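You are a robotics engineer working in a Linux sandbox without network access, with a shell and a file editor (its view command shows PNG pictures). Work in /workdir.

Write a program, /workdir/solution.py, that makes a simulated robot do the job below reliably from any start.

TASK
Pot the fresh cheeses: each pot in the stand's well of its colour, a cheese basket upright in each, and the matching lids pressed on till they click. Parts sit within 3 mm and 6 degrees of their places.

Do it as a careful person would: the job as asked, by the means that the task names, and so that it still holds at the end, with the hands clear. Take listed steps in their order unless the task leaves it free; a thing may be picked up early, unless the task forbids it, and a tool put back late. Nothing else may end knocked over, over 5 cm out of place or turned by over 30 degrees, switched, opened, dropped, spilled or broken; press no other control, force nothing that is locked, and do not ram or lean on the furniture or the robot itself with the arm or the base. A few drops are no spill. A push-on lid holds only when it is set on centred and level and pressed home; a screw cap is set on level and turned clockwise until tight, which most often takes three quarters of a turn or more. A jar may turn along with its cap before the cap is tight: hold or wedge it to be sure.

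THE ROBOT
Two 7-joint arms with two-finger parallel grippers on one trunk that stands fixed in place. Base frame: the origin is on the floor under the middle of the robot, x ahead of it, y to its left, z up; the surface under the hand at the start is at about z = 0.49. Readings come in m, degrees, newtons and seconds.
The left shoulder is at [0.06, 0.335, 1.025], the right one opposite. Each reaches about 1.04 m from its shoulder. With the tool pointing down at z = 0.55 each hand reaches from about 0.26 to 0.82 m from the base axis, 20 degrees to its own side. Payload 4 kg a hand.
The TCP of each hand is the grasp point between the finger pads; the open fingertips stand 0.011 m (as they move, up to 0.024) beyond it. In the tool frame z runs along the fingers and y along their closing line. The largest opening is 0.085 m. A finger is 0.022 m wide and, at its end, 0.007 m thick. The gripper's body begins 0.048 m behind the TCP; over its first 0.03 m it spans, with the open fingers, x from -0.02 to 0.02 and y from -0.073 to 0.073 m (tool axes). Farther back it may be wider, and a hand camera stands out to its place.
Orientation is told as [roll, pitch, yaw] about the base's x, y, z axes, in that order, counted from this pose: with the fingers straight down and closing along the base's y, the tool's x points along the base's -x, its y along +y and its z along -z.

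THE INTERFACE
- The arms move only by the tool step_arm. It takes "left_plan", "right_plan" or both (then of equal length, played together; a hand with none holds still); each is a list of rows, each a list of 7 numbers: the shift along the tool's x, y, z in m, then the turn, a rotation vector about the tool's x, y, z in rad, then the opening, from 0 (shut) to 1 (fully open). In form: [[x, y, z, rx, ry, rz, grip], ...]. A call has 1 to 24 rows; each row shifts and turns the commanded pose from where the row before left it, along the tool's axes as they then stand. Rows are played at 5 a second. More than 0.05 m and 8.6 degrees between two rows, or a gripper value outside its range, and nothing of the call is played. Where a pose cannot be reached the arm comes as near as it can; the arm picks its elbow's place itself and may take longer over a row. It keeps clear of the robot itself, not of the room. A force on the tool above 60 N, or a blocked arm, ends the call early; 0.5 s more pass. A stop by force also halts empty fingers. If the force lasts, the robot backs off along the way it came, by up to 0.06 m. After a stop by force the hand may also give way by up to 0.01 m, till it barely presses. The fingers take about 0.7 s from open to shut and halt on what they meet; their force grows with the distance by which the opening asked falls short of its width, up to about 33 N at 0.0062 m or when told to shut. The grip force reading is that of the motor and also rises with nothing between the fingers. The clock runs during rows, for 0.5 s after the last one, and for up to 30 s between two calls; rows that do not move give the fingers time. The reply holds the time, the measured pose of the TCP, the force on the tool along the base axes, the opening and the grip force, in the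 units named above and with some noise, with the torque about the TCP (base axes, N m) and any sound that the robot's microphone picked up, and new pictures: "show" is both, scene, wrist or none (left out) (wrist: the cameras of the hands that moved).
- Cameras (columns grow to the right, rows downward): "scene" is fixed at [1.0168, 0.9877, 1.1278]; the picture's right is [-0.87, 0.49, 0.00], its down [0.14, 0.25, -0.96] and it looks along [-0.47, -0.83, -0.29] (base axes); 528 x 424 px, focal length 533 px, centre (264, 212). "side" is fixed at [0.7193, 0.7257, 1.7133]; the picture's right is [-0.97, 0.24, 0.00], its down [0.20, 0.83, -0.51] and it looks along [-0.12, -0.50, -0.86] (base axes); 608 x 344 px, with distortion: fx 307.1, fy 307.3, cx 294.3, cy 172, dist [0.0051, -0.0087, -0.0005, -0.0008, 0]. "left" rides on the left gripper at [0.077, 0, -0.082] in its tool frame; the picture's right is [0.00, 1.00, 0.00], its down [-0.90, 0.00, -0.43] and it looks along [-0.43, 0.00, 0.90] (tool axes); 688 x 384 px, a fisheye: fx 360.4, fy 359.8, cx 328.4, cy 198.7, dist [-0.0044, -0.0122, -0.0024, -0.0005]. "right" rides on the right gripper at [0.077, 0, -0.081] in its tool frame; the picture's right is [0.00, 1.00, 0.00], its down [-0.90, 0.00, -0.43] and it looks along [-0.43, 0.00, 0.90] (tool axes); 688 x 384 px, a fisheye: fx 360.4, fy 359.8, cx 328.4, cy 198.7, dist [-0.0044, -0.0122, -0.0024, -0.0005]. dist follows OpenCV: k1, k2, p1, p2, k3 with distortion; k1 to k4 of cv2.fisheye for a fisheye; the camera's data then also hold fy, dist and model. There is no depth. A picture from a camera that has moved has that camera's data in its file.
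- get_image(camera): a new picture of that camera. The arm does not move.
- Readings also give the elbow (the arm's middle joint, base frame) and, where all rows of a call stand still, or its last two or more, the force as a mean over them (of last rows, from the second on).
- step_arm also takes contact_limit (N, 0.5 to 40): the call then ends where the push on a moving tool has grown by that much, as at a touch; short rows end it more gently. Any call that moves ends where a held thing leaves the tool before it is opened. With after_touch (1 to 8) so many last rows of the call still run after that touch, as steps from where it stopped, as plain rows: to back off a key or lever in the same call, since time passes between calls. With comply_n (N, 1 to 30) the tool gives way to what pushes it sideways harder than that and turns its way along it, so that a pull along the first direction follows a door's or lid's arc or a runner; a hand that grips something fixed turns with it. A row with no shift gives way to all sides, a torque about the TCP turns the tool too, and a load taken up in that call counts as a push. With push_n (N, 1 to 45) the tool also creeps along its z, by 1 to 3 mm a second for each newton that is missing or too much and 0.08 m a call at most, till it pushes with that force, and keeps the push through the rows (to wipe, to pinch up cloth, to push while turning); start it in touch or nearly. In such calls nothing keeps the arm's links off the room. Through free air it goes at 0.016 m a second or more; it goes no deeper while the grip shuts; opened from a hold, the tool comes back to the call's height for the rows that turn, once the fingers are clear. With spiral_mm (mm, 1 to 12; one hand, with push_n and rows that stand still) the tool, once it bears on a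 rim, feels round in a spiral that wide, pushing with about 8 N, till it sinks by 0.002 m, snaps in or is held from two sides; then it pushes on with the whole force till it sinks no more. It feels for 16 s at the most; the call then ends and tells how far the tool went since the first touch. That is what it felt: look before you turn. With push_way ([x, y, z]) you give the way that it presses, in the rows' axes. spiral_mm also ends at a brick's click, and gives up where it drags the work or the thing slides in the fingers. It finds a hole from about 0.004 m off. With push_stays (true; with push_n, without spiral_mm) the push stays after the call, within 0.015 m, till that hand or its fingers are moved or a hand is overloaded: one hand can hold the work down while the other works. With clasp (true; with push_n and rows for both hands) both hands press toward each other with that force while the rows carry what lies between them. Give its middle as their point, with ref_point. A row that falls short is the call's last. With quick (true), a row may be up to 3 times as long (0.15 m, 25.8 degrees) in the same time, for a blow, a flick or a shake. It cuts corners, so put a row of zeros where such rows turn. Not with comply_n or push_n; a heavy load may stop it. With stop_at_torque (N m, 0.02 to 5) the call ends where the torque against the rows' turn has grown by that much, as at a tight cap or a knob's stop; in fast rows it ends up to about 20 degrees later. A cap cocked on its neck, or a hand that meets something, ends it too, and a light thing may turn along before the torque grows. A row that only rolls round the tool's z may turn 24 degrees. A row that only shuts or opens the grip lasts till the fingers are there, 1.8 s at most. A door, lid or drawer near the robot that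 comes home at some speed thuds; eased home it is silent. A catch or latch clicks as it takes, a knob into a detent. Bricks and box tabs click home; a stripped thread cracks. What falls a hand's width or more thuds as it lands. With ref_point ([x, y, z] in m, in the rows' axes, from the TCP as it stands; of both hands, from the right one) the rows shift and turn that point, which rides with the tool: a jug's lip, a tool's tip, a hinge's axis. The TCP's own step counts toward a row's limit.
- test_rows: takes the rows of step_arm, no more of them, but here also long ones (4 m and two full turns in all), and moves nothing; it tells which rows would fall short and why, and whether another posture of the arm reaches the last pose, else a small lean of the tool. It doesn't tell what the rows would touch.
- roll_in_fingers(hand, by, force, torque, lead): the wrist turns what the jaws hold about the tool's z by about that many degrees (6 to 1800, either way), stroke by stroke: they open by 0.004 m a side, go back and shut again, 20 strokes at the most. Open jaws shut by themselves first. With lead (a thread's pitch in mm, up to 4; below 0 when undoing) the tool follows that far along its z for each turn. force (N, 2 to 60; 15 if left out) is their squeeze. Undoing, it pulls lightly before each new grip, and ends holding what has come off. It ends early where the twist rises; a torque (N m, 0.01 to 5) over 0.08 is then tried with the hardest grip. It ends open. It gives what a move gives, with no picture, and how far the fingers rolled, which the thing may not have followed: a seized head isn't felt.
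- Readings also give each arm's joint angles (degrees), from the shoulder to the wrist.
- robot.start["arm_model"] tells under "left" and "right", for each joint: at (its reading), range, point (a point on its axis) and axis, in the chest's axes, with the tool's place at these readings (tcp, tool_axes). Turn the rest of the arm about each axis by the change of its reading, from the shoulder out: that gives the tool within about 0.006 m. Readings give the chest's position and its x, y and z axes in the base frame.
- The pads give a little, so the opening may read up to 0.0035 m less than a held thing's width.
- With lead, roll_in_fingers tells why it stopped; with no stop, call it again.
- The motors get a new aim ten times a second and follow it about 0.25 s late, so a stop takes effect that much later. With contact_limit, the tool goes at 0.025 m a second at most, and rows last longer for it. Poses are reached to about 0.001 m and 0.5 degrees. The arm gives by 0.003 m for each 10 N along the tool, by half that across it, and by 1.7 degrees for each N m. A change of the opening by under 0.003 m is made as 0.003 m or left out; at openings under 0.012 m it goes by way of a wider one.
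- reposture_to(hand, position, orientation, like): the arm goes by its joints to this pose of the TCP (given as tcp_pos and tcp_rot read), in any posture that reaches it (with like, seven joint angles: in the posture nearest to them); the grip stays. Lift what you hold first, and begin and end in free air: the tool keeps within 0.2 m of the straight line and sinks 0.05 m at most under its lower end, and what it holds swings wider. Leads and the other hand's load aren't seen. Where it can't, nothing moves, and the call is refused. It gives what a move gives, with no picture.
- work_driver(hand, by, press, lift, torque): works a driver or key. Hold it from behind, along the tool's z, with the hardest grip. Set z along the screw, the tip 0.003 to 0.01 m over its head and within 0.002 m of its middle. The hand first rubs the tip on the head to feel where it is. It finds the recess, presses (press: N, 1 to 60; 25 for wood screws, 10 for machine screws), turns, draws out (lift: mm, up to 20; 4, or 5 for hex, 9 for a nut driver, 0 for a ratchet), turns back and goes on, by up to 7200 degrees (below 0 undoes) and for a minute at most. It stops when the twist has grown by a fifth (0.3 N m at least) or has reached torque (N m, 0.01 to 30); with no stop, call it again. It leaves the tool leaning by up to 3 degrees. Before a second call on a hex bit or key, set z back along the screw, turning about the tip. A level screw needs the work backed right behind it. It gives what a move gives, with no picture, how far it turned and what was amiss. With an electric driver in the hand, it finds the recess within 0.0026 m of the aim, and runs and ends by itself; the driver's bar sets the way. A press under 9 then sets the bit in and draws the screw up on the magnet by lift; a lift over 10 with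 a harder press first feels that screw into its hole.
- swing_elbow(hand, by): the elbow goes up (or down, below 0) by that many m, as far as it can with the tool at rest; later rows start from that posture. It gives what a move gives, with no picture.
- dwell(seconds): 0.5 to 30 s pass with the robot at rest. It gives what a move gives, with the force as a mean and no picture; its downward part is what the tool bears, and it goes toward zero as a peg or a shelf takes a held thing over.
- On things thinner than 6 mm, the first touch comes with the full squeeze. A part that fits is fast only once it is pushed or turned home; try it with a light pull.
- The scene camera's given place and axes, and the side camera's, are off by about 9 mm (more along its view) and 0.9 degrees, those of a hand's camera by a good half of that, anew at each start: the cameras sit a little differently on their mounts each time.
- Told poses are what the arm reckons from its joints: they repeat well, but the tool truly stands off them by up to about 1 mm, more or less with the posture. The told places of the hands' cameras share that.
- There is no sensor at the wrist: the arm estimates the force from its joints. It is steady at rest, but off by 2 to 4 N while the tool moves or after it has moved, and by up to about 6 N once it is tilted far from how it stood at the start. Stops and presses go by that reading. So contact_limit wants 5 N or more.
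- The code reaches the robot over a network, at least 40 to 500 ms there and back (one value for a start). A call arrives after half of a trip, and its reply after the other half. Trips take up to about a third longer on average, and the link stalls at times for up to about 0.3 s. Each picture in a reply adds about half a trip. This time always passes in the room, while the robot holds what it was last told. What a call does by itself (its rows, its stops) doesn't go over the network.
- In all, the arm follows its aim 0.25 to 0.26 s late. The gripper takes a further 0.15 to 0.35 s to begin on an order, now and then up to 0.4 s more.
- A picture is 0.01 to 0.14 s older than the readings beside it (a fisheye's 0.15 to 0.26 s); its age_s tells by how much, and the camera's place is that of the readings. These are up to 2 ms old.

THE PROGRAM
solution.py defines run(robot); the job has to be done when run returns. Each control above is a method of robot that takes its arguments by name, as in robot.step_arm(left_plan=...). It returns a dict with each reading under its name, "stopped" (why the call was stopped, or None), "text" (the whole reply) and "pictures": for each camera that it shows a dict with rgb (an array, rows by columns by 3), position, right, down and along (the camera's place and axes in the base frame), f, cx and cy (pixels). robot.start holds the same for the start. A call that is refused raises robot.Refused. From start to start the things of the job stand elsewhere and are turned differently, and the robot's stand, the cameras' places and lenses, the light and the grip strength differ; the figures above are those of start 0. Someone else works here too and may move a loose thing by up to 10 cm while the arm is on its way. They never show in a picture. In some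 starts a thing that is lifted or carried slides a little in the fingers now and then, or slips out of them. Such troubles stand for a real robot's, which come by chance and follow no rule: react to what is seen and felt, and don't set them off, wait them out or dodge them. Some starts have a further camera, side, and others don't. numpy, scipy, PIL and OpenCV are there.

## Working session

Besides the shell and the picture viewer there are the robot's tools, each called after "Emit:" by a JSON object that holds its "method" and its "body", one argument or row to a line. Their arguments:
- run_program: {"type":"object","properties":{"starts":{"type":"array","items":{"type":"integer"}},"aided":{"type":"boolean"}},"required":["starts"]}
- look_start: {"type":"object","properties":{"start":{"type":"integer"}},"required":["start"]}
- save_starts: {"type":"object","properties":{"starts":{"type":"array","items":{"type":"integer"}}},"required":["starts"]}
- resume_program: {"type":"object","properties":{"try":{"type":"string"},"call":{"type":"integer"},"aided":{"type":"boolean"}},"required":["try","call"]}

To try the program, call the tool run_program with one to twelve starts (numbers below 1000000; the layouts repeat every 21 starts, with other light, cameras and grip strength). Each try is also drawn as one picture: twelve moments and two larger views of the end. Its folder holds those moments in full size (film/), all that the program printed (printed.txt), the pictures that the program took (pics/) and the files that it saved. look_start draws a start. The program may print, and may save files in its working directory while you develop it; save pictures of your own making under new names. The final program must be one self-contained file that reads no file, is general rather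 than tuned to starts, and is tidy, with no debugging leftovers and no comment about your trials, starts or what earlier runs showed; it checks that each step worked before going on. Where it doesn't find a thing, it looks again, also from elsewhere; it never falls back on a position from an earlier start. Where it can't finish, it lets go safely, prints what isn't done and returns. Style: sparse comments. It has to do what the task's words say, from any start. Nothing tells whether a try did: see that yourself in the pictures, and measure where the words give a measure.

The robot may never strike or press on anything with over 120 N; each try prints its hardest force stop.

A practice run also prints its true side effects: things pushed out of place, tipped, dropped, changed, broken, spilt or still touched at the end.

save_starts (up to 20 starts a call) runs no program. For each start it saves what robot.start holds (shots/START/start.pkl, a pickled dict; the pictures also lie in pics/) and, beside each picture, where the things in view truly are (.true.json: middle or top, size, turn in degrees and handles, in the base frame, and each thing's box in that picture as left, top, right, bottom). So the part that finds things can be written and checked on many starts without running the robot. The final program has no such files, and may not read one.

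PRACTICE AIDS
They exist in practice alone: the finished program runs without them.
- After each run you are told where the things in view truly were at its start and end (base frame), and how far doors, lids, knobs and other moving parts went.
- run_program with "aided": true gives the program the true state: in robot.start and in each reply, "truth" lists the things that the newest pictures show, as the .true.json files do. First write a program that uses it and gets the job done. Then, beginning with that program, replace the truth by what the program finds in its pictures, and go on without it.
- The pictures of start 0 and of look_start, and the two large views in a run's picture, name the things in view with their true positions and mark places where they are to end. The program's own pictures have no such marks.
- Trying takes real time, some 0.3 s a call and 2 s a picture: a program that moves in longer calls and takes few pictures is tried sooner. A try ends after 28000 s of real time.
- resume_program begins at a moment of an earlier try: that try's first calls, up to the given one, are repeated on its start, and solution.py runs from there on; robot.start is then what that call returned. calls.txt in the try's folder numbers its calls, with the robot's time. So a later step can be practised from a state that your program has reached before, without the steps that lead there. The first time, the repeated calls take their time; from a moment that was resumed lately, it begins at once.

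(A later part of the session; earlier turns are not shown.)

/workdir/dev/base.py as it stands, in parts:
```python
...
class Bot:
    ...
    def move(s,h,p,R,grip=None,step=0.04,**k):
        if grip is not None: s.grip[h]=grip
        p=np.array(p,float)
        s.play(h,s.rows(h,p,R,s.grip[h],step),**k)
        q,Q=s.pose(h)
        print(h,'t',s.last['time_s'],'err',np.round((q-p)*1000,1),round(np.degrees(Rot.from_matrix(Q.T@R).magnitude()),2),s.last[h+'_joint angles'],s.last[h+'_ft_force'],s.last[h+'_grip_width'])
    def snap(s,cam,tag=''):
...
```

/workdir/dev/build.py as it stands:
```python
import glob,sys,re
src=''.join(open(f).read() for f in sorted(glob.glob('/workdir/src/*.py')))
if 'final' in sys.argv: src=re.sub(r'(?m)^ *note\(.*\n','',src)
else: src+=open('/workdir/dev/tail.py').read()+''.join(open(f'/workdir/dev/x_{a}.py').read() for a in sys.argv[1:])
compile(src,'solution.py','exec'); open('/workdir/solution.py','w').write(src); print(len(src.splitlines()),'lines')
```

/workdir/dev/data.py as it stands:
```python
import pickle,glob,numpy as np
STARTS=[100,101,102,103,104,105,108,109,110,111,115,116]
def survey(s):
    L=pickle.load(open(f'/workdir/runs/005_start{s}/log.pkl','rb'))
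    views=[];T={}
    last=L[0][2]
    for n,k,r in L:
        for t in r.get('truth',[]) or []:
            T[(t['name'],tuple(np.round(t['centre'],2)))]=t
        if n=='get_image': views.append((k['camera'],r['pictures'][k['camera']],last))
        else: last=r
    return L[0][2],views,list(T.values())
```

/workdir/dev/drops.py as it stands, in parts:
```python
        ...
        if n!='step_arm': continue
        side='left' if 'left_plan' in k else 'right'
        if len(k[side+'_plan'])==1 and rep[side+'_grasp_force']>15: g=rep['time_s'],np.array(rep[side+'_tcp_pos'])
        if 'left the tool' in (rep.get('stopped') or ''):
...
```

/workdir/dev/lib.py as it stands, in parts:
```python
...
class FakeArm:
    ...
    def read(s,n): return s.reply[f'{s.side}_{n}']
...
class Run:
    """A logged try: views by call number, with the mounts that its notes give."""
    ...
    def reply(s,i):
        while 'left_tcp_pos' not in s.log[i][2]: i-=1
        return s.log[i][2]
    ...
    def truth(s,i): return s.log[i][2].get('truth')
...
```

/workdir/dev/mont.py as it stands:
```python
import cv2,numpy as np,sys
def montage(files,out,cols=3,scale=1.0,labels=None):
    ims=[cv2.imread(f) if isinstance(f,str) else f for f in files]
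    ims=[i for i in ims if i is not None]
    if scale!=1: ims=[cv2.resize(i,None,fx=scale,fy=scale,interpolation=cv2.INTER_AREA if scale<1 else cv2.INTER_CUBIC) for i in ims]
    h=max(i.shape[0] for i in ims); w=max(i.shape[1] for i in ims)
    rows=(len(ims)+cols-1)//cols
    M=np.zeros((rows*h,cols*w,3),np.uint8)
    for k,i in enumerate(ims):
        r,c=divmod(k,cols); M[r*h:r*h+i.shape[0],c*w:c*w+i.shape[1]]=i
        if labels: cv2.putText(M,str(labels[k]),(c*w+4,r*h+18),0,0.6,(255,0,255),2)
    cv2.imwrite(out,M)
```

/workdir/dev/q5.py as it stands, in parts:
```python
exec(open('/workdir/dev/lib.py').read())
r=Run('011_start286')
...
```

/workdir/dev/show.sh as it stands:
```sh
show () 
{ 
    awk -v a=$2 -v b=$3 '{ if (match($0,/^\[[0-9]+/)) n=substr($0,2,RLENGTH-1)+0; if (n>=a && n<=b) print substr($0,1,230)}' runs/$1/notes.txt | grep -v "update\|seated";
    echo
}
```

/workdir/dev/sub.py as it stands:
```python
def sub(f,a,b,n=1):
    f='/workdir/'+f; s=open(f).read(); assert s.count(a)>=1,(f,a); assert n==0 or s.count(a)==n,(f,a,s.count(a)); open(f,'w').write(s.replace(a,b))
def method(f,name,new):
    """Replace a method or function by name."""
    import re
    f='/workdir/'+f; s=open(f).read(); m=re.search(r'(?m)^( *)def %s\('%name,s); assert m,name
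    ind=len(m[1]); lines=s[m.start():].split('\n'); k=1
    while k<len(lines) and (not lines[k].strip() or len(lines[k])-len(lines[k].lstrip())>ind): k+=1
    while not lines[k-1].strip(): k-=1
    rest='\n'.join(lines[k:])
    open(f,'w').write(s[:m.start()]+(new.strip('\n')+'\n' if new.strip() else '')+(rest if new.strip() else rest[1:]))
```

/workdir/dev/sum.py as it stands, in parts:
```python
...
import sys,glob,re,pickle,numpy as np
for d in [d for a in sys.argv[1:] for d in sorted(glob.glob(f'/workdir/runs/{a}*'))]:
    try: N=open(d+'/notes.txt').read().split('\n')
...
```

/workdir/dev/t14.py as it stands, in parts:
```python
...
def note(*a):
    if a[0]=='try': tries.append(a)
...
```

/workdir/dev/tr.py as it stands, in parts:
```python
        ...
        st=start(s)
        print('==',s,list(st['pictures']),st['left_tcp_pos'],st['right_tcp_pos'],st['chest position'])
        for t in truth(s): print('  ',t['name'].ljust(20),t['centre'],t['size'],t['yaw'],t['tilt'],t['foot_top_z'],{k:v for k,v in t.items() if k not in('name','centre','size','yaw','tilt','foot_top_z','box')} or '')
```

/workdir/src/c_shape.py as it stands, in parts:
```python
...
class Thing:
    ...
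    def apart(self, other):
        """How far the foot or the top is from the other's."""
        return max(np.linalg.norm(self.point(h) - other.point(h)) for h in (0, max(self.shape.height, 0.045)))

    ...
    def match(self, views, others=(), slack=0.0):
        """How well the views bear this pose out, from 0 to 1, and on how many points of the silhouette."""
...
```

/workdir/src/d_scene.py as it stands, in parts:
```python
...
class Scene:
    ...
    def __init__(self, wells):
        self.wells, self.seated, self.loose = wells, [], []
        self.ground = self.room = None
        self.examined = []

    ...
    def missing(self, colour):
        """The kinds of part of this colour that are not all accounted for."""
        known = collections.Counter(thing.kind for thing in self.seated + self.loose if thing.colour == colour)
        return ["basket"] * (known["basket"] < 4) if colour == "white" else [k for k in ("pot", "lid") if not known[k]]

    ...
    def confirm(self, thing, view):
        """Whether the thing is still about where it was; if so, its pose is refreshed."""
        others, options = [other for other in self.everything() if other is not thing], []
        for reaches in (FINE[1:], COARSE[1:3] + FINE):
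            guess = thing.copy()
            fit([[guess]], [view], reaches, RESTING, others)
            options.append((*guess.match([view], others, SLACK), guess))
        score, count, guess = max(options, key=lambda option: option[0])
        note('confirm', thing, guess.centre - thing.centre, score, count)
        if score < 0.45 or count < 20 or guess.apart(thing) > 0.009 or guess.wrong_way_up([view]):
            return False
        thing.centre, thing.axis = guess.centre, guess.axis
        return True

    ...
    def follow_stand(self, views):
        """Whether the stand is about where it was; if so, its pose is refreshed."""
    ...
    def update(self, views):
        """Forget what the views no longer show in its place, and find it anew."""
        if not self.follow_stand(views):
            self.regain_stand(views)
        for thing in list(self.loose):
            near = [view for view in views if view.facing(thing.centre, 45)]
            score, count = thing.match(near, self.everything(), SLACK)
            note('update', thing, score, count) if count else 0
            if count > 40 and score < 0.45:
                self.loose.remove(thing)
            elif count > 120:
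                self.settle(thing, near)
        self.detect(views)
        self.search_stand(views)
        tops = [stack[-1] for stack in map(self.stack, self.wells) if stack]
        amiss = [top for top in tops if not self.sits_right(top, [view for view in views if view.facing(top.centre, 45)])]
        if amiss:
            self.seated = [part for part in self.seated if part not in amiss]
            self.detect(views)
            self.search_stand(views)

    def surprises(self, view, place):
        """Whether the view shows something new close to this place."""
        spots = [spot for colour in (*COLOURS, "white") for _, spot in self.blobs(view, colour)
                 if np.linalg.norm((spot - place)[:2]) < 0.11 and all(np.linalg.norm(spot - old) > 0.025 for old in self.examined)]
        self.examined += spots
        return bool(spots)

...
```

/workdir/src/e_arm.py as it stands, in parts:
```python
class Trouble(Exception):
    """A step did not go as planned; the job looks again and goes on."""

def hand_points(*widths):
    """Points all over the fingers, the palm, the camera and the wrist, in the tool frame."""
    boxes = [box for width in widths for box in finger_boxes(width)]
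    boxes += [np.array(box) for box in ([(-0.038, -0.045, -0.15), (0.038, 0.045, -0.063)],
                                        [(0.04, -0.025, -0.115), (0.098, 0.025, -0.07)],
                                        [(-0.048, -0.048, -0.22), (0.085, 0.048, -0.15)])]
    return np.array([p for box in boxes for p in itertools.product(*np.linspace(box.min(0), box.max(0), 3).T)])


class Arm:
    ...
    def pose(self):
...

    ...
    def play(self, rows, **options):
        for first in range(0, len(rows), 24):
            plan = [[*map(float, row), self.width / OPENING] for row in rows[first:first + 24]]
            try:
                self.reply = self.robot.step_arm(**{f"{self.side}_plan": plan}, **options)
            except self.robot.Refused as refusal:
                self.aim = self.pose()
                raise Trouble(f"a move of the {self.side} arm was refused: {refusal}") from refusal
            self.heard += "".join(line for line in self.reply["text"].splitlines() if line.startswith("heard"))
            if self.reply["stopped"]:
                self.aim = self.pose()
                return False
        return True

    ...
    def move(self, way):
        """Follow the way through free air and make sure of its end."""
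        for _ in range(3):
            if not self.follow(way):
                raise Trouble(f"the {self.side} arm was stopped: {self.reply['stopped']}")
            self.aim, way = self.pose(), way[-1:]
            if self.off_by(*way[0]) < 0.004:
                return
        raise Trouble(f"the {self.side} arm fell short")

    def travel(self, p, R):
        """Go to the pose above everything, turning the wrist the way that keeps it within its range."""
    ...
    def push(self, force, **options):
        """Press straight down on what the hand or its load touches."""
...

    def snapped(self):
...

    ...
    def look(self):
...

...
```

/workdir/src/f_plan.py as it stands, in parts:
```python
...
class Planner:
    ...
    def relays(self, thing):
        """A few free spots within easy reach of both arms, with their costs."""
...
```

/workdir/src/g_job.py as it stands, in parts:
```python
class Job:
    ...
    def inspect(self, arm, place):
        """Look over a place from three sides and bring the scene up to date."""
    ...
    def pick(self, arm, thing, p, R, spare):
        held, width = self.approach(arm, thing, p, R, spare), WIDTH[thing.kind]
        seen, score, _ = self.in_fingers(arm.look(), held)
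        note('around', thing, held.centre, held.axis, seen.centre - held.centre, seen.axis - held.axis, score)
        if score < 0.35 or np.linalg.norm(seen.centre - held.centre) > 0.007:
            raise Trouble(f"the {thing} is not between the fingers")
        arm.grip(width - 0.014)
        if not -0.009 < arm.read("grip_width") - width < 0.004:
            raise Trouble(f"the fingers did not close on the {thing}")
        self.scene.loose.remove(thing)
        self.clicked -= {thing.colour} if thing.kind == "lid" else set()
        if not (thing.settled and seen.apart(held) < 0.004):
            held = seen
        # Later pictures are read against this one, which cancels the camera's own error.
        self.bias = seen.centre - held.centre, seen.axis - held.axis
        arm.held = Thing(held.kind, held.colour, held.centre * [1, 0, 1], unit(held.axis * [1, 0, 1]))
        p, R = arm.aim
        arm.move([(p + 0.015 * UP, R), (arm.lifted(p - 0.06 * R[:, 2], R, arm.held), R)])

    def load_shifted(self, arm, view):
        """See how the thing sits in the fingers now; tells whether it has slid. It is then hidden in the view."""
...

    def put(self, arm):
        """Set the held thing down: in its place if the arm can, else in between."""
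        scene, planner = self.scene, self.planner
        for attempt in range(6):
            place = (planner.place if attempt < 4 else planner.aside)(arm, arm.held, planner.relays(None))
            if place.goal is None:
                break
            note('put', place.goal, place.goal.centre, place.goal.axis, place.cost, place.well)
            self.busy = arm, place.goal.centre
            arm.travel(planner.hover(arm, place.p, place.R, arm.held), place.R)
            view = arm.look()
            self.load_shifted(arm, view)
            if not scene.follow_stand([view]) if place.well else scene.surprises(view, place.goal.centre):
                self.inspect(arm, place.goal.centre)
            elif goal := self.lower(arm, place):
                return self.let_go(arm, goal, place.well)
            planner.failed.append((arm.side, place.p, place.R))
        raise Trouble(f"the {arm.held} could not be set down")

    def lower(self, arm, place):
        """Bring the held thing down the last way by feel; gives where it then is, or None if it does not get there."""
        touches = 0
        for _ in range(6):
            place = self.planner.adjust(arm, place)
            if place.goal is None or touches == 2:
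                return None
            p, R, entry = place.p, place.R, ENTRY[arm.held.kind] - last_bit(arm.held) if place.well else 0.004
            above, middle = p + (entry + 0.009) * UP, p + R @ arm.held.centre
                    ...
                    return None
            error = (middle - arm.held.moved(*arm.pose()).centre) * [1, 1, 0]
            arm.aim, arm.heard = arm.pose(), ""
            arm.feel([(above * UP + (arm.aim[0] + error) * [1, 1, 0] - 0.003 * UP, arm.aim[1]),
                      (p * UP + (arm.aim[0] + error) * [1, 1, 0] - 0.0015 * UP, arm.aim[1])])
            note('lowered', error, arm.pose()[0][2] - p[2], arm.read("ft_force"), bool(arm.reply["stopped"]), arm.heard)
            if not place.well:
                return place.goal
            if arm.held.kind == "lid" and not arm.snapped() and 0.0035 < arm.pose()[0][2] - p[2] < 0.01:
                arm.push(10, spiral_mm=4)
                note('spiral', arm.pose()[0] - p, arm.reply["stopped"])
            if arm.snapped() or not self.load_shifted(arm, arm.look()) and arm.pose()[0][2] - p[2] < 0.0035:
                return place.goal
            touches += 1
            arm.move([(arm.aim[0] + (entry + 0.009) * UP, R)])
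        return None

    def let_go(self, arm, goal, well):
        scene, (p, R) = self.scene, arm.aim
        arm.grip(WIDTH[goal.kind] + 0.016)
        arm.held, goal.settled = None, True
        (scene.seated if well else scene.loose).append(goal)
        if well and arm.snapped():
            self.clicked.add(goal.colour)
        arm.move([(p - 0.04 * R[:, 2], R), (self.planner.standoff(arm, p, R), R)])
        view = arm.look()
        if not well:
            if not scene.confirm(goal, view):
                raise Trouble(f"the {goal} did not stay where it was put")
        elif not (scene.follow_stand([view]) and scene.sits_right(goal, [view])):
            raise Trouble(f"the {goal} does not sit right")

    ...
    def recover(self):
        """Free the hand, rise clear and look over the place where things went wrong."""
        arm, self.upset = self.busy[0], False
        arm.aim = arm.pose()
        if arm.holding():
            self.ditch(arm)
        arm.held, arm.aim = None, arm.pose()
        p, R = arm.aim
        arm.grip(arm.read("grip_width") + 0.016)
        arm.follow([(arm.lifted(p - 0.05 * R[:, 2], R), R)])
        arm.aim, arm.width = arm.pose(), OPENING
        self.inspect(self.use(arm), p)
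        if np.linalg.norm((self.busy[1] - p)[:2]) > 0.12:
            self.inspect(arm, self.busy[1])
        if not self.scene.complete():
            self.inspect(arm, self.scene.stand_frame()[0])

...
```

View /workdir/v/a.png

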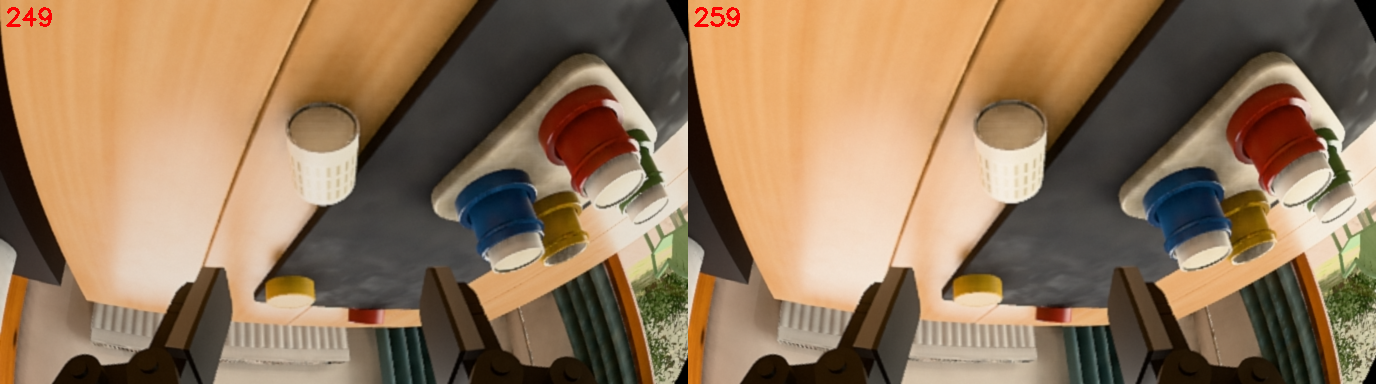

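```bash
cd /workdir && cat > dev/rel.py <<'EOF'
"""Falls at ordinary releases, from the logged truth."""
exec(open('/workdir/dev/lib.py').read())
for d in [d for a in sys.argv[1:] for d in sorted(glob.glob(f'/workdir/runs/{a}*'))]:
    r=Run(d.split('/')[-1]); out=[]
    drops={int(m) for m in re.findall(r'\[(\d+) \d+\] DROP',r.notes)}
    for i,(n,k,q) in enumerate(r.log):
        if n!='step_arm' or i<2: continue
        side='left' if 'left_plan' in k else 'right'; plan=k[side+'_plan']; b=r.reply(i-1)
        if len(plan)==1 and b[side+'_grasp_force']>10 and 0.035<b[side+'_grip_width']<0.065 and q[side+'_grip_width']>b[side+'_grip_width']+.005:
            p=np.array(b[side+'_tcp_pos']); near=lambda T,p,nm=None:min([t for t in T or [] if 'stand' not in t['name'] and 'board' not in t['name'] and nm in(None,t['name'])],key=lambda t:np.linalg.norm(t['centre']-p),default=None)
            t=near(r.truth(i-1),p)
            if t is None: continue
            u=near(r.truth(i+1),np.array(t['centre']),t['name'])
            if u is None: continue
            f=1000*(t['centre'][2]-u['centre'][2])
            if f>2.5: out.append('%d:%s%s%.0f'%(i,'D' if i-1 in drops else '',t['name'].split()[-1][0],f))
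    print(d[-3:],*out)
EOF
python3 dev/rel.py 011 009; . dev/show.sh; show 011_start275 262 312 | grep -v "try\|stand\|confirm\|near"
```

```text
264 45:Dp81 65:Dp82 136:Dp117 158:Dp125 222:b6 240:b11 258:b9 275:b8
273 45:Dp82 116:Dp128 164:b7 175:Db46 225:b8 242:b7 276:b13 369:Dl123
275 132:b9 149:b9 166:b8 178:Db116 215:Db130 236:Db123 278:Db109 321:b10
277 94:Dp110 114:Dp79 208:b9 226:b8 243:b7 260:b10 355:Dl130
279 78:Dp105 132:Dp124 174:b7 191:b8 208:b9 225:b11 289:Dl114 334:Dl15
281 119:b9 137:b10 155:b12 196:Db9 210:Dl124 234:l20 338:Dl14 366:Dl137
283 61:Dp110 103:Dp119 154:Dp22 172:Dp88 215:b8 266:b8 284:b11 303:b8
286 125:Db116 145:Db106 193:Db104 242:b7 259:b9 271:Db110 296:b7
252 162:b7 179:b7 196:b8 216:b12
257 148:b8 166:b8 183:b8 200:b10
259 165:b8 182:b8 200:b9 218:b6
260 132:b9 150:b12 168:b9 185:b9
261 120:b12 137:b10 155:b11 173:b8
263 156:b8 174:b10 192:b7 232:b10
264 226:b8 251:b11 301:b7
265 131:b12 148:b7 177:b9 194:b7
266 118:b9 135:b9 188:b9 208:b11
267 135:b8 152:b7 170:b12 188:b8
269 118:b8 135:b10 153:b12 171:b4 208:b8
270 178:b10 207:b7 225:b11 282:b8
[267 410] pick basket 7.7755
[274 424] around basket [ 0.0171 -0.0007  0.0139] [-1.     -0.0003 -0.0017] [-0.0003 -0.0003  0.001 ] [ 0.     -0.     -0.0037] 0.8321
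[276 428] put basket [ 0.58   -0.06    0.8054] [0.1736 0.9848 0.    ] 7.4755 None
[277 429] DROP basket [0.52 0.02 0.91]
[278 430]    reply ['heard: thud']
[280 432] TROUBLE the basket slipped out of the fingers
[288 445] pick basket 4.8526
[294 454] around basket [0.0124 0.     0.0269] [-0.705  -0.0018 -0.7092] [-0.0013 -0.0002  0.0017] [-0.0252 -0.0002  0.026 ] 0.6950
[296 458] put basket [ 0.44   -0.06    0.7983] [-0. -0.  1.] 3.3583 None
[298 463] load basket [ 0.0018  0.0006 -0.0004] [ 0.0056 -0.0013 -0.006 ] 0.5079 0.0432 [0.0124 0.     0.0269] [-0.705  -0.     -0.7092]
[300 465] load basket [ 0.0023  0.0003 -0.0015] [-0.0182 -0.      0.0199] 0.3621 0.0432 [0.0124 0.     0.0269] [-0.705  -0.     -0.7092]
[300 465] SLID basket
[302 466] load basket [-0.0003  0.0002  0.0003] [ 0.0021  0.0002 -0.0024] 0.3804 0.0432 [0.0147 0.0003 0.0253] [-0.7239 -0.     -0.6899]
[303 468] lowered [-0.0005 -0.0004 -0.    ] 0.0006 [-2.1, -1.3, 5.4] False 
[306 471] pick basket 0.2066
[312 480] around basket [-0.0035  0.0003  0.0314] [ 0.1771 -0.0034 -0.9842] [-0.0005  0.0003  0.0005] [0.0029 0.0028 0.0005] 0.9031
```

```bash
cd /workdir && printf 'def run(robot):\n    robot.dwell(seconds=1)\n' > solution.py; grep -n "" runs/011_start275/calls.txt | sed -n '198,202p;214,219p' | cut -c1-150
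```

```text
198:198 298.8 s step_arm
199:199 300.0 s step_arm
200:200 303.6 s step_arm
201:201 303.6 s get_image
202:202 306.1 s step_arm
214:214 323.5 s step_arm
215:215 324.6 s step_arm
216:216 328.8 s step_arm
217:217 328.8 s get_image
218:218 330.0 s step_arm
219:219 331.2 s step_arm
```

Emit:
{"method": "resume_program", "body": {
  "try": "011_start275",
  "call": 210
}}

```text
start 275: the program ran to its end; ended at 319 s after 1 calls; force stops 0; side effects: none; picture: runs/012_start275/film.png
truly, at the start (base frame, m): pot stand middle [0.658, 0.123, 0.798], turned -90.0 degrees; red cheese pot middle [0.593, 0.278, 0.809], turned -90.0 degrees; cheese basket middle [0.566, 0.361, 0.813], turned 31.0 degrees; blue cheese pot middle [0.593, -0.032, 0.809], turned -90.0 degrees; cheese basket middle [0.639, -0.11, 0.813], turned 104.0 degrees; green cheese pot middle [0.797, 0.029, 0.809], turned 10.0 degrees; cheese basket middle [0.68, -0.175, 0.813], turned -4.0 degrees; yellow cheese pot middle [0.69, 0.318, 0.809], turned 48.0 degrees; cheese basket middle [0.793, 0.281, 0.813], turned 3.0 degrees; red pot lid middle [0.69, -0.269, 0.792], turned 155.0 degrees; blue pot lid middle [0.7, 0.418, 0.795], turned 102.0 degrees; green pot lid middle [0.526, 0.446, 0.795], turned -11.0 degrees; yellow pot lid middle [0.526, -0.177, 0.795], turned 148.0 degrees
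truly, at the end (base frame, m): pot stand middle [0.658, 0.123, 0.798], turned -90.0 degrees; red cheese pot middle [0.612, 0.172, 0.823], turned -122.0 degrees; cheese basket middle [0.705, 0.173, 0.831], turned -31.0 degrees; blue cheese pot middle [0.613, 0.075, 0.823], turned -119.0 degrees; cheese basket middle [0.612, 0.172, 0.831], turned 84.0 degrees; green cheese pot middle [0.705, 0.172, 0.823], turned -63.0 degrees; cheese basket middle [0.586, -0.318, 0.792], turned -2.0 degrees; yellow cheese pot middle [0.704, 0.076, 0.823], turned 29.0 degrees; cheese basket middle [0.613, 0.076, 0.831], turned -56.0 degrees; red pot lid middle [0.69, -0.269, 0.792], turned 155.0 degrees; blue pot lid middle [0.7, 0.418, 0.795], turned 102.0 degrees; green pot lid middle [0.526, 0.446, 0.795], turned -11.0 degrees; yellow pot lid middle [0.526, -0.177, 0.795], turned 148.0 degrees
```

Emit:
{"method": "resume_program", "body": {
  "try": "011_start275",
  "call": 222
}}

```text
start 275: the program ran to its end; ended at 339 s after 1 calls; force stops 0; side effects: none; picture: runs/013_start275/film.png
truly, at the start (base frame, m): pot stand middle [0.658, 0.123, 0.798], turned -90.0 degrees; red cheese pot middle [0.593, 0.278, 0.809], turned -90.0 degrees; cheese basket middle [0.566, 0.361, 0.813], turned 31.0 degrees; blue cheese pot middle [0.593, -0.032, 0.809], turned -90.0 degrees; cheese basket middle [0.639, -0.11, 0.813], turned 104.0 degrees; green cheese pot middle [0.797, 0.029, 0.809], turned 10.0 degrees; cheese basket middle [0.68, -0.175, 0.813], turned -4.0 degrees; yellow cheese pot middle [0.69, 0.318, 0.809], turned 48.0 degrees; cheese basket middle [0.793, 0.281, 0.813], turned 3.0 degrees; red pot lid middle [0.69, -0.269,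 0.792], turned 155.0 degrees; blue pot lid middle [0.7, 0.418, 0.795], turned 102.0 degrees; green pot lid middle [0.526, 0.446, 0.795], turned -11.0 degrees; yellow pot lid middle [0.526, -0.177, 0.795], turned 148.0 degrees
truly, at the end (base frame, m): pot stand middle [0.658, 0.123, 0.798], turned -90.0 degrees; red cheese pot middle [0.612, 0.172, 0.823], turned -122.0 degrees; cheese basket middle [0.705, 0.173, 0.831], turned -31.0 degrees; blue cheese pot middle [0.613, 0.075, 0.823], turned -119.0 degrees; cheese basket middle [0.612, 0.172, 0.831], turned 84.0 degrees; green cheese pot middle [0.705, 0.172, 0.823], turned -63.0 degrees; cheese basket middle [0.398, -0.26, 0.792], turned 132.0 degrees; yellow cheese pot middle [0.704, 0.076, 0.823], turned 29.0 degrees; cheese basket middle [0.613, 0.076, 0.831], turned -56.0 degrees; red pot lid middle [0.69, -0.269, 0.792], turned 155.0 degrees; blue pot lid middle [0.7, 0.418, 0.795], turned 102.0 degrees; green pot lid middle [0.526, 0.446, 0.795], turned -11.0 degrees; yellow pot lid middle [0.526, -0.177, 0.795], turned 148.0 degrees; black work board middle [0.648, 0.123, 0.777], turned -90.0 degrees
```

Emit:
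{"method": "resume_program", "body": {
  "try": "011_start275",
  "call": 290
}}

```text
start 275: the program ran to its end; ended at 451 s after 1 calls; force stops 0; side effects: none; picture: runs/014_start275/film.png
truly, at the start (base frame, m): pot stand middle [0.658, 0.123, 0.798], turned -90.0 degrees; red cheese pot middle [0.593, 0.278, 0.809], turned -90.0 degrees; cheese basket middle [0.566, 0.361, 0.813], turned 31.0 degrees; blue cheese pot middle [0.593, -0.032, 0.809], turned -90.0 degrees; cheese basket middle [0.639, -0.11, 0.813], turned 104.0 degrees; green cheese pot middle [0.797, 0.029, 0.809], turned 10.0 degrees; cheese basket middle [0.68, -0.175, 0.813], turned -4.0 degrees; yellow cheese pot middle [0.69, 0.318, 0.809], turned 48.0 degrees; cheese basket middle [0.793, 0.281, 0.813], turned 3.0 degrees; red pot lid middle [0.69, -0.269, 0.792], turned 155.0 degrees; blue pot lid middle [0.7, 0.418, 0.795], turned 102.0 degrees; green pot lid middle [0.526, 0.446, 0.795], turned -11.0 degrees; yellow pot lid middle [0.526, -0.177, 0.795], turned 148.0 degrees
truly, at the end (base frame, m): pot stand middle [0.658, 0.123, 0.798], turned -90.0 degrees; red cheese pot middle [0.612, 0.172, 0.823], turned -122.0 degrees; cheese basket middle [0.705, 0.173, 0.831], turned -31.0 degrees; blue cheese pot middle [0.613, 0.075, 0.823], turned -119.0 degrees; cheese basket middle [0.612, 0.172, 0.831], turned 84.0 degrees; green cheese pot middle [0.705, 0.172, 0.823], turned -63.0 degrees; cheese basket middle [0.439, -0.229, 0.799], turned -141.0 degrees; yellow cheese pot middle [0.704, 0.076, 0.823], turned 29.0 degrees; cheese basket middle [0.613, 0.076, 0.831], turned -56.0 degrees; red pot lid middle [0.69, -0.269, 0.792], turned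 155.0 degrees; blue pot lid middle [0.7, 0.418, 0.795], turned 102.0 degrees; green pot lid middle [0.526, 0.446, 0.795], turned -11.0 degrees; yellow pot lid middle [0.526, -0.177, 0.795], turned 148.0 degrees; black work board middle [0.648, 0.123, 0.777], turned -90.0 degrees
```

```bash
cd /workdir && . dev/show.sh; show 011_start275 312 326 | cut -c1-190; cat > dev/q6.py <<'EOF'
exec(open('/workdir/dev/lib.py').read())
r=Run('011_start275')
for i in [*range(300,307),*range(316,326)]:
    q=r.reply(i); p=np.array(q['right_tcp_pos']); T=[t for t in r.truth(i) or [] if 'basket' in t['name']]
    k=r.log[i][1]; side='left' if 'left_plan' in k or k.get('camera')=='left' else 'right'; p=np.array(q[side+'_tcp_pos'])
    t=min(T,key=lambda t:np.linalg.norm(t['centre']-p)); print(i,r.log[i][0],side,p,q[side+'_grip_width'],q[side+'_grasp_force'],q[side+'_ft_force'],t['centre'],t.get('tilt'))
EOF
python3 dev/q6.py
```

```text
[312 480] around basket [-0.0035  0.0003  0.0314] [ 0.1771 -0.0034 -0.9842] [-0.0005  0.0003  0.0005] [0.0029 0.0028 0.0005] 0.9031
[314 483] put basket [0.7047 0.0759 0.8303] [0. 0. 1.] 0.2150 yellow well
[316 486] load basket [ 0.0001 -0.0003  0.0002] [ 0.0003 -0.0003  0.0001] 0.8005 0.0432 [-0.0035  0.      0.0314] [ 0.1771 -0.     -0.9842]
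[316 486] stand [-0.0002 -0.      0.    ] 0.7532 181.0000
[318 489] load basket [ 0.     -0.0003 -0.0001] [-0.0015 -0.0002 -0.0003] 0.9104 0.0432 [-0.0035  0.      0.0314] [ 0.1771 -0.     -0.9842]
[318 489] near 0.6938 56.0000
[319 492] lowered [ 0.0006  0.0006 -0.    ] -0.0011 [-0.4, -0.7, -1.8] False 
[320 492] load basket [-0.001  -0.0005  0.0008] [ 0.0169 -0.0044  0.0032] 0.7999 0.0432 [-0.0035  0.      0.0314] [ 0.1771 -0.     -0.9842]
[323 495] stand [0.0005 0.0004 0.    ] 0.7386 270.0000
[323 495] pick blue lid 0.0000
[325 500] confirm blue lid [-0.     -0.0008  0.    ] 0.7874 62

300 get_image left [ 0.445 -0.051  0.839] 0.0432 43.8 [-0.8, -0.7, -0.2] [0.44, -0.059, 0.811] 0
301 step_arm left [ 0.444 -0.052  0.839] 0.0432 43.6 [-1.8, -1.2, 0.4] [0.439, -0.062, 0.812] 2
302 get_image left [ 0.444 -0.052  0.839] 0.0432 43.6 [-1.8, -1.2, 0.4] [0.44, -0.062, 0.812] 2
303 step_arm left [ 0.444 -0.053  0.827] 0.0432 43.5 [-2.1, -1.3, 5.4] [0.438, -0.063, 0.8] 2
304 step_arm left [ 0.444 -0.053  0.827] 0.06 0.0 [-1.7, -1.5, 1.6] [0.438, -0.063, 0.799] 0
305 step_arm left [0.48  0.011 0.918] 0.06 0.0 [-1.8, -0.9, 0.7] [0.438, -0.063, 0.799] 0
306 get_image left [0.48  0.011 0.918] 0.06 0.0 [-1.8, -0.9, 0.7] [0.438, -0.063, 0.799] 0
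316 get_image left [0.687 0.108 0.954] 0.0432 43.7 [0.3, 0.4, -1.7] [0.688, 0.107, 0.922] 0
317 step_arm left [0.703 0.077 0.916] 0.0432 44.4 [0.4, -0.8, -0.9] [0.704, 0.076, 0.885] 0
318 get_image left [0.703 0.077 0.916] 0.0432 44.4 [0.4, -0.8, -0.9] [0.704, 0.076, 0.885] 0
319 step_arm left [0.704 0.078 0.872] 0.0432 43.6 [-0.4, -0.7, -1.8] [0.705, 0.077, 0.841] 0
320 get_image left [0.704 0.078 0.872] 0.0432 43.6 [-0.4, -0.7, -1.8] [0.705, 0.077, 0.841] 0
321 step_arm left [0.704 0.078 0.873] 0.06 0.1 [-0.5, -0.3, -0.9] [0.704, 0.077, 0.831] 0
322 step_arm left [0.694 0.093 0.971] 0.06 0.3 [-0.4, -0.5, -0.7] [0.704, 0.077, 0.831] 0
323 get_image left [0.694 0.093 0.971] 0.06 0.3 [-0.4, -0.5, -0.7] [0.704, 0.077, 0.831] 0
324 step_arm left [0.703 0.418 0.917] 0.0792 0.1 [0.0, -0.6, 0.6] [0.705, 0.173, 0.831] 0
325 get_image left [0.703 0.418 0.917] 0.0792 0.1 [0.0, -0.6, 0.6] [0.705, 0.173, 0.831] 0
```

Emit:
{"method": "resume_program", "body": {
  "try": "011_start275",
  "call": 324
}}

```text
start 275: the program ran to its end; ended at 498 s after 1 calls; force stops 0; side effects: none; picture: runs/015_start275/film.png
truly, at the start (base frame, m): pot stand middle [0.658, 0.123, 0.798], turned -90.0 degrees; red cheese pot middle [0.593, 0.278, 0.809], turned -90.0 degrees; cheese basket middle [0.566, 0.361, 0.813], turned 31.0 degrees; blue cheese pot middle [0.593, -0.032, 0.809], turned -90.0 degrees; cheese basket middle [0.639, -0.11, 0.813], turned 104.0 degrees; green cheese pot middle [0.797, 0.029, 0.809], turned 10.0 degrees; cheese basket middle [0.68, -0.175, 0.813], turned -4.0 degrees; yellow cheese pot middle [0.69, 0.318, 0.809], turned 48.0 degrees; cheese basket middle [0.793, 0.281, 0.813], turned 3.0 degrees; red pot lid middle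 [0.69, -0.269, 0.792], turned 155.0 degrees; blue pot lid middle [0.7, 0.418, 0.795], turned 102.0 degrees; green pot lid middle [0.526, 0.446, 0.795], turned -11.0 degrees; yellow pot lid middle [0.526, -0.177, 0.795], turned 148.0 degrees
truly, at the end (base frame, m): pot stand middle [0.658, 0.123, 0.798], turned -90.0 degrees; red cheese pot middle [0.612, 0.172, 0.823], turned -122.0 degrees; cheese basket middle [0.705, 0.173, 0.831], turned -31.0 degrees; blue cheese pot middle [0.613, 0.075, 0.823], turned -119.0 degrees; cheese basket middle [0.612, 0.172, 0.831], turned 84.0 degrees; green cheese pot middle [0.705, 0.172, 0.823], turned -63.0 degrees; cheese basket middle [0.439, -0.229, 0.799], turned -141.0 degrees; yellow cheese pot middle [0.704, 0.076, 0.823], turned 29.0 degrees; cheese basket middle [0.613, 0.076, 0.831], turned -56.0 degrees; red pot lid middle [0.69, -0.269, 0.792], turned 155.0 degrees; blue pot lid middle [0.7, 0.418, 0.795], turned 102.0 degrees; green pot lid middle [0.526, 0.446, 0.795], turned -11.0 degrees; yellow pot lid middle [0.526, -0.177, 0.795], turned 148.0 degrees; dining table middle [0.701, 0.63, 0.385], turned 180.0 degrees; black work board middle [0.648, 0.123, 0.777], turned -90.0 degrees; flat serving dish middle [0.75, 0.75, 0.781], turned 180.0 degrees
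```

```bash
cd /workdir && cat > dev/q6.py <<'EOF'
exec(open('/workdir/dev/lib.py').read())
r=Run('011_start275'); last=None
for i in range(170,300):
    T=[t for t in r.truth(i) or [] if 'basket' in t['name'] and not(abs(t['centre'][2]-.831)<.002 and t['centre'][1]>0.06)]
    if T and (last is None or np.linalg.norm(np.array(T[0]['centre'])-last)>.004): last=np.array(T[0]['centre']); print(i,last,T[0].get('tilt'),end=' | ')
EOF
python3 dev/q6.py; ls runs/011_start275 runs/011_start275/film; cat runs/011_start275/printed.txt | tail -3
```

```text
170 [ 0.68  -0.175  0.813] 0 | 177 [ 0.662 -0.165  0.922] 0 | 178 [ 0.623 -0.231  0.806] 90 | 197 [ 0.59  -0.305  0.793] 90 | 198 [ 0.586 -0.318  0.792] 90 | 213 [ 0.591 -0.36   0.918] 90 | 214 [ 0.535 -0.209  0.922] 69 | 215 [ 0.398 -0.26   0.792] 90 | 233 [ 0.411 -0.251  0.916] 90 | 234 [0.46  0.066 0.916] 90 | 236 [0.458 0.058 0.792] 90 | 237 [0.464 0.061 0.793] 94 | 276 [0.457 0.059 0.915] 90 | 277 [0.522 0.016 0.915] 89 | 278 [0.512 0.046 0.806] 90 | 296 [0.51  0.089 0.917] 90 | 297 [ 0.422 -0.09   0.922] 1 | 299 [ 0.44  -0.059  0.811] 0 | runs/011_start275:
calls.txt
film
film.png
log.pkl
notes.txt
pics
printed.txt
solution.py

runs/011_start275/film:
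00_0s.png
01_25s.png
02_48s.png
03_100s.png
04_132s.png
05_166s.png
06_207s.png
07_261s.png
08_323s.png
09_432s.png
10_539s.png
11_656s.png
All four cheeses are potted.
```

```bash
cd /workdir && cat > dev/q7.py <<'EOF'
exec(open('/workdir/dev/lib.py').read())
ok=[]
for d in sorted(glob.glob('runs/011*')+glob.glob('runs/009*')+glob.glob('runs/008*')+glob.glob('runs/010*')):
    r=None
    for l in open(d+'/notes.txt'):
        m=re.match(r'\[(\d+) \d+\] confirm ([a-z ]+) \[(.*?)\] (\S+) (\S+)',l)
        if m:
            sh=np.linalg.norm(list(map(float,m[3].split())))*1000; s=float(m[4])
            if s<.6 or sh>5: print(d[5:8],d[-3:],m[1],m[2],'shift %.1f score %.2f n %s'%(sh,s,m[5]))
            else: ok.append(s)
print(len(ok))
EOF
python3 dev/q7.py
```

```text
008 216 80 green pot shift 2.3 score 0.48 n 96
008 216 82 green pot shift 2.7 score 0.54 n 90
008 229 295 blue lid shift 0.1 score 0.03 n 48
008 238 145 basket shift 18.8 score 0.95 n 82
009 257 124 basket shift 0.0 score 0.01 n 82
009 260 108 basket shift 0.5 score 0.04 n 82
009 263 199 basket shift 0.1 score 0.04 n 82
009 264 203 basket shift 0.7 score 0.04 n 82
009 264 274 basket shift 0.6 score 0.59 n 82
009 265 154 basket shift 28.7 score 0.40 n 74
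009 270 184 basket shift 0.9 score 0.05 n 130
010 260 91 basket shift 1.0 score 0.45 n 86
010 260 175 basket shift 0.2 score 0.48 n 82
010 264 59 green lid shift 5.2 score 0.83 n 64
010 264 230 green pot shift 5.3 score 0.80 n 107
010 264 318 basket shift 10.2 score 0.96 n 86
010 264 849 blue lid shift 0.0 score 0.56 n 62
010 264 878 yellow lid shift 0.5 score 0.03 n 48
010 272 100 basket shift 5.2 score 0.82 n 86
010 272 117 basket shift 2.3 score 0.42 n 86
011 264 111 green pot shift 2.6 score 0.58 n 71
011 273 196 basket shift 0.1 score 0.02 n 82
011 275 39 red pot shift 7.9 score 0.17 n 91
011 275 249 basket shift 1.3 score 0.41 n 86
011 275 259 basket shift 1.2 score 0.41 n 86
011 281 236 red lid shift 13.7 score 0.23 n 62
011 286 39 yellow pot shift 1.5 score 0.15 n 89
011 286 301 basket shift 0.8 score 0.03 n 86
996
```

```bash
cd /workdir && python3 - <<'EOF'
exec(open('dev/sub.py').read())
sub('src/d_scene.py',"if score < 0.45 or count < 20 or guess.apart(thing) > 0.009 or","if score < 0.3 + 20 * guess.apart(thing) or count < 20 or guess.apart(thing) > 0.009 or")
sub('src/d_scene.py',"if count > 40 and score < 0.45:\n                self.loose.remove(thing)\n            elif count > 120:","if count > 40 and score < 0.4:\n                self.loose.remove(thing)\n            elif count > 120:")
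sub('src/e_arm.py','''def hand_points''','''class OutOfReach(Trouble):
    """The arm did not get to the pose that it was sent to."""


def hand_points''')
sub('src/e_arm.py','raise Trouble(f"the {self.side} arm fell short")','raise OutOfReach(f"the {self.side} arm fell short")')
method('src/g_job.py','put','''
    def put(self, arm):
        """Set the held thing down: in its place if the arm can, else in between."""
        planner = self.planner
        for attempt in range(6):
            place = (planner.place if attempt < 4 else planner.aside)(arm, arm.held, planner.relays(None))
            if place.goal is None:
                break
            note('put', place.goal, place.goal.centre, place.goal.axis, place.cost, place.well)
            self.busy, goal = (arm, place.goal.centre), None
            with contextlib.suppress(OutOfReach):
                goal = self.hover(arm, place) and self.lower(arm, place)
            if goal:
                return self.let_go(arm, goal, place.well)
            planner.failed.append((arm.side, place.p, place.R))
        raise Trouble(f"the {arm.held} could not be set down")

    def hover(self, arm, place):
        """Bring the held thing above the place; tells whether that is still as it was."""
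        arm.travel(self.planner.hover(arm, place.p, place.R, arm.held), place.R)
        view = arm.look()
        self.load_shifted(arm, view)
        if self.scene.follow_stand([view]) if place.well else not self.scene.surprises(view, place.goal.centre):
            return True
        self.inspect(arm, place.goal.centre)
        return False
''')
sub('src/g_job.py','''            if arm.held.kind == "lid" and not arm.snapped() and 0.0035 < arm.pose()[0][2] - p[2] < 0.01:
                arm.push(10, spiral_mm=4)
                note('spiral', arm.pose()[0] - p, arm.reply["stopped"])
''','''            for options in ({}, {"spiral_mm": 4}):
                if arm.held.kind == "lid" and not arm.snapped() and 0.0035 < arm.pose()[0][2] - p[2] < 0.01:
                    arm.push(10, **options)
                    note('spiral', options, arm.pose()[0] - p, arm.reply["stopped"])
''')
EOF
grep -n "Trouble" src/e_arm.py; . dev/show.sh; show 011_start264 342 348 | cut -c1-200;  show 011_start277 62 72 | cut -c1-200; show 011_start283 362 366
```

```text
3:class Trouble(Exception):
7:class OutOfReach(Trouble):
78:                raise Trouble(f"a move of the {self.side} arm was refused: {refusal}") from refusal
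104:                raise Trouble(f"the {self.side} arm was stopped: {self.reply['stopped']}")
160:        except Trouble:
174:            with contextlib.suppress(Trouble):
[343 616] load blue lid [-0.0011 -0.0005  0.0005] [0.0143 0.0011 0.0001] 0.7690 0.0583 [ 0.0002 -0.      0.0122] [-0.0035  0.     -1.    ]
[343 616] near 0.6895 215.0000
[344 619]    reply ["stopped in row 5 (left hand): the force on the tool changed by as much as was asked; the commanded pose now lies on the row's line, as far along as th"]
[344 619] lowered [ 0.0009 -0.0001 -0.    ] 0.0056 [1.2, 0.6, -0.9] True 
[345 621]    reply ['the left tool went since the first touch: [0.0003, -0.0002, -0.0007]', 'heard: snap', 'stopped in row 8 (left hand): it sank and bears again, or is held from two sides; the comman
[345 621] spiral [ 0.0007 -0.0007  0.0004] stopped in row 8 (left hand): it sank and bears again, or is held from two sides; the commanded pose is now the measured one
[348 624] stand [-0.0002 -0.      0.    ] 0.7666 303.0000
[348 624] pick yellow lid 0.9000

[62 153] load green pot [-0.0002  0.     -0.0002] [-0.0017  0.0005 -0.0017] 0.8280 0.0573 [-0.0099  0.      0.0126] [ 0.7018 -0.     -0.7124]
[64 156] load green pot [ 0.0002 -0.0001 -0.0007] [-0.0025 -0.0013 -0.0024] 0.8216 0.0573 [-0.0099  0.      0.0126] [ 0.7018 -0.     -0.7124]
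[65 158]    reply ["stopped in row 4 (left hand): the force on the tool changed by as much as was asked; the commanded pose now lies on the row's line, as far along as th"]
[65 158] lowered [ 0.0004  0.0003 -0.    ] 0.0038 [1.1, 5.2, -1.0] True 
[68 162] confirm green pot [0.0025 0.0001 0.    ] 0.8684 83
[68 162] pick green pot 0.2403
[70 166] confirm green pot [0.0006 0.0003 0.    ] 0.8533 89
[72 168] confirm green pot [-0.0002  0.      0.    ] 0.8678 95

[362 621] confirm blue lid [-0.0001 -0.0004  0.    ] 0.8736 62
[364 623] confirm blue lid [-0.0005  0.0002  0.    ] 0.9066 62
[364 623] TROUBLE something new lies next to the blue lid
```

```bash
cd /workdir && python3 - <<'EOF'
exec(open('dev/sub.py').read())
sub('src/d_scene.py',"self.wells, self.seated, self.loose = wells, [], []","self.wells, self.seated, self.loose, self.carried = wells, [], [], []")
sub('src/d_scene.py',"for thing in self.seated + self.loose if thing.colour == colour)","for thing in self.seated + self.loose + self.carried if thing.colour == colour)")
sub('src/g_job.py',"""        self.scene.loose.remove(thing)
        self.clicked""","""        self.scene.loose.remove(thing)
        self.scene.carried = [thing]
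        self.clicked""")
sub('src/g_job.py',"arm.held, goal.settled = None, True","arm.held, scene.carried, goal.settled = None, [], True")
sub('src/g_job.py',"arm.held, arm.aim = None, arm.pose()","arm.held, self.scene.carried, arm.aim = None, [], arm.pose()")
EOF
python3 dev/build.py drop
```

```text
1434 lines
```

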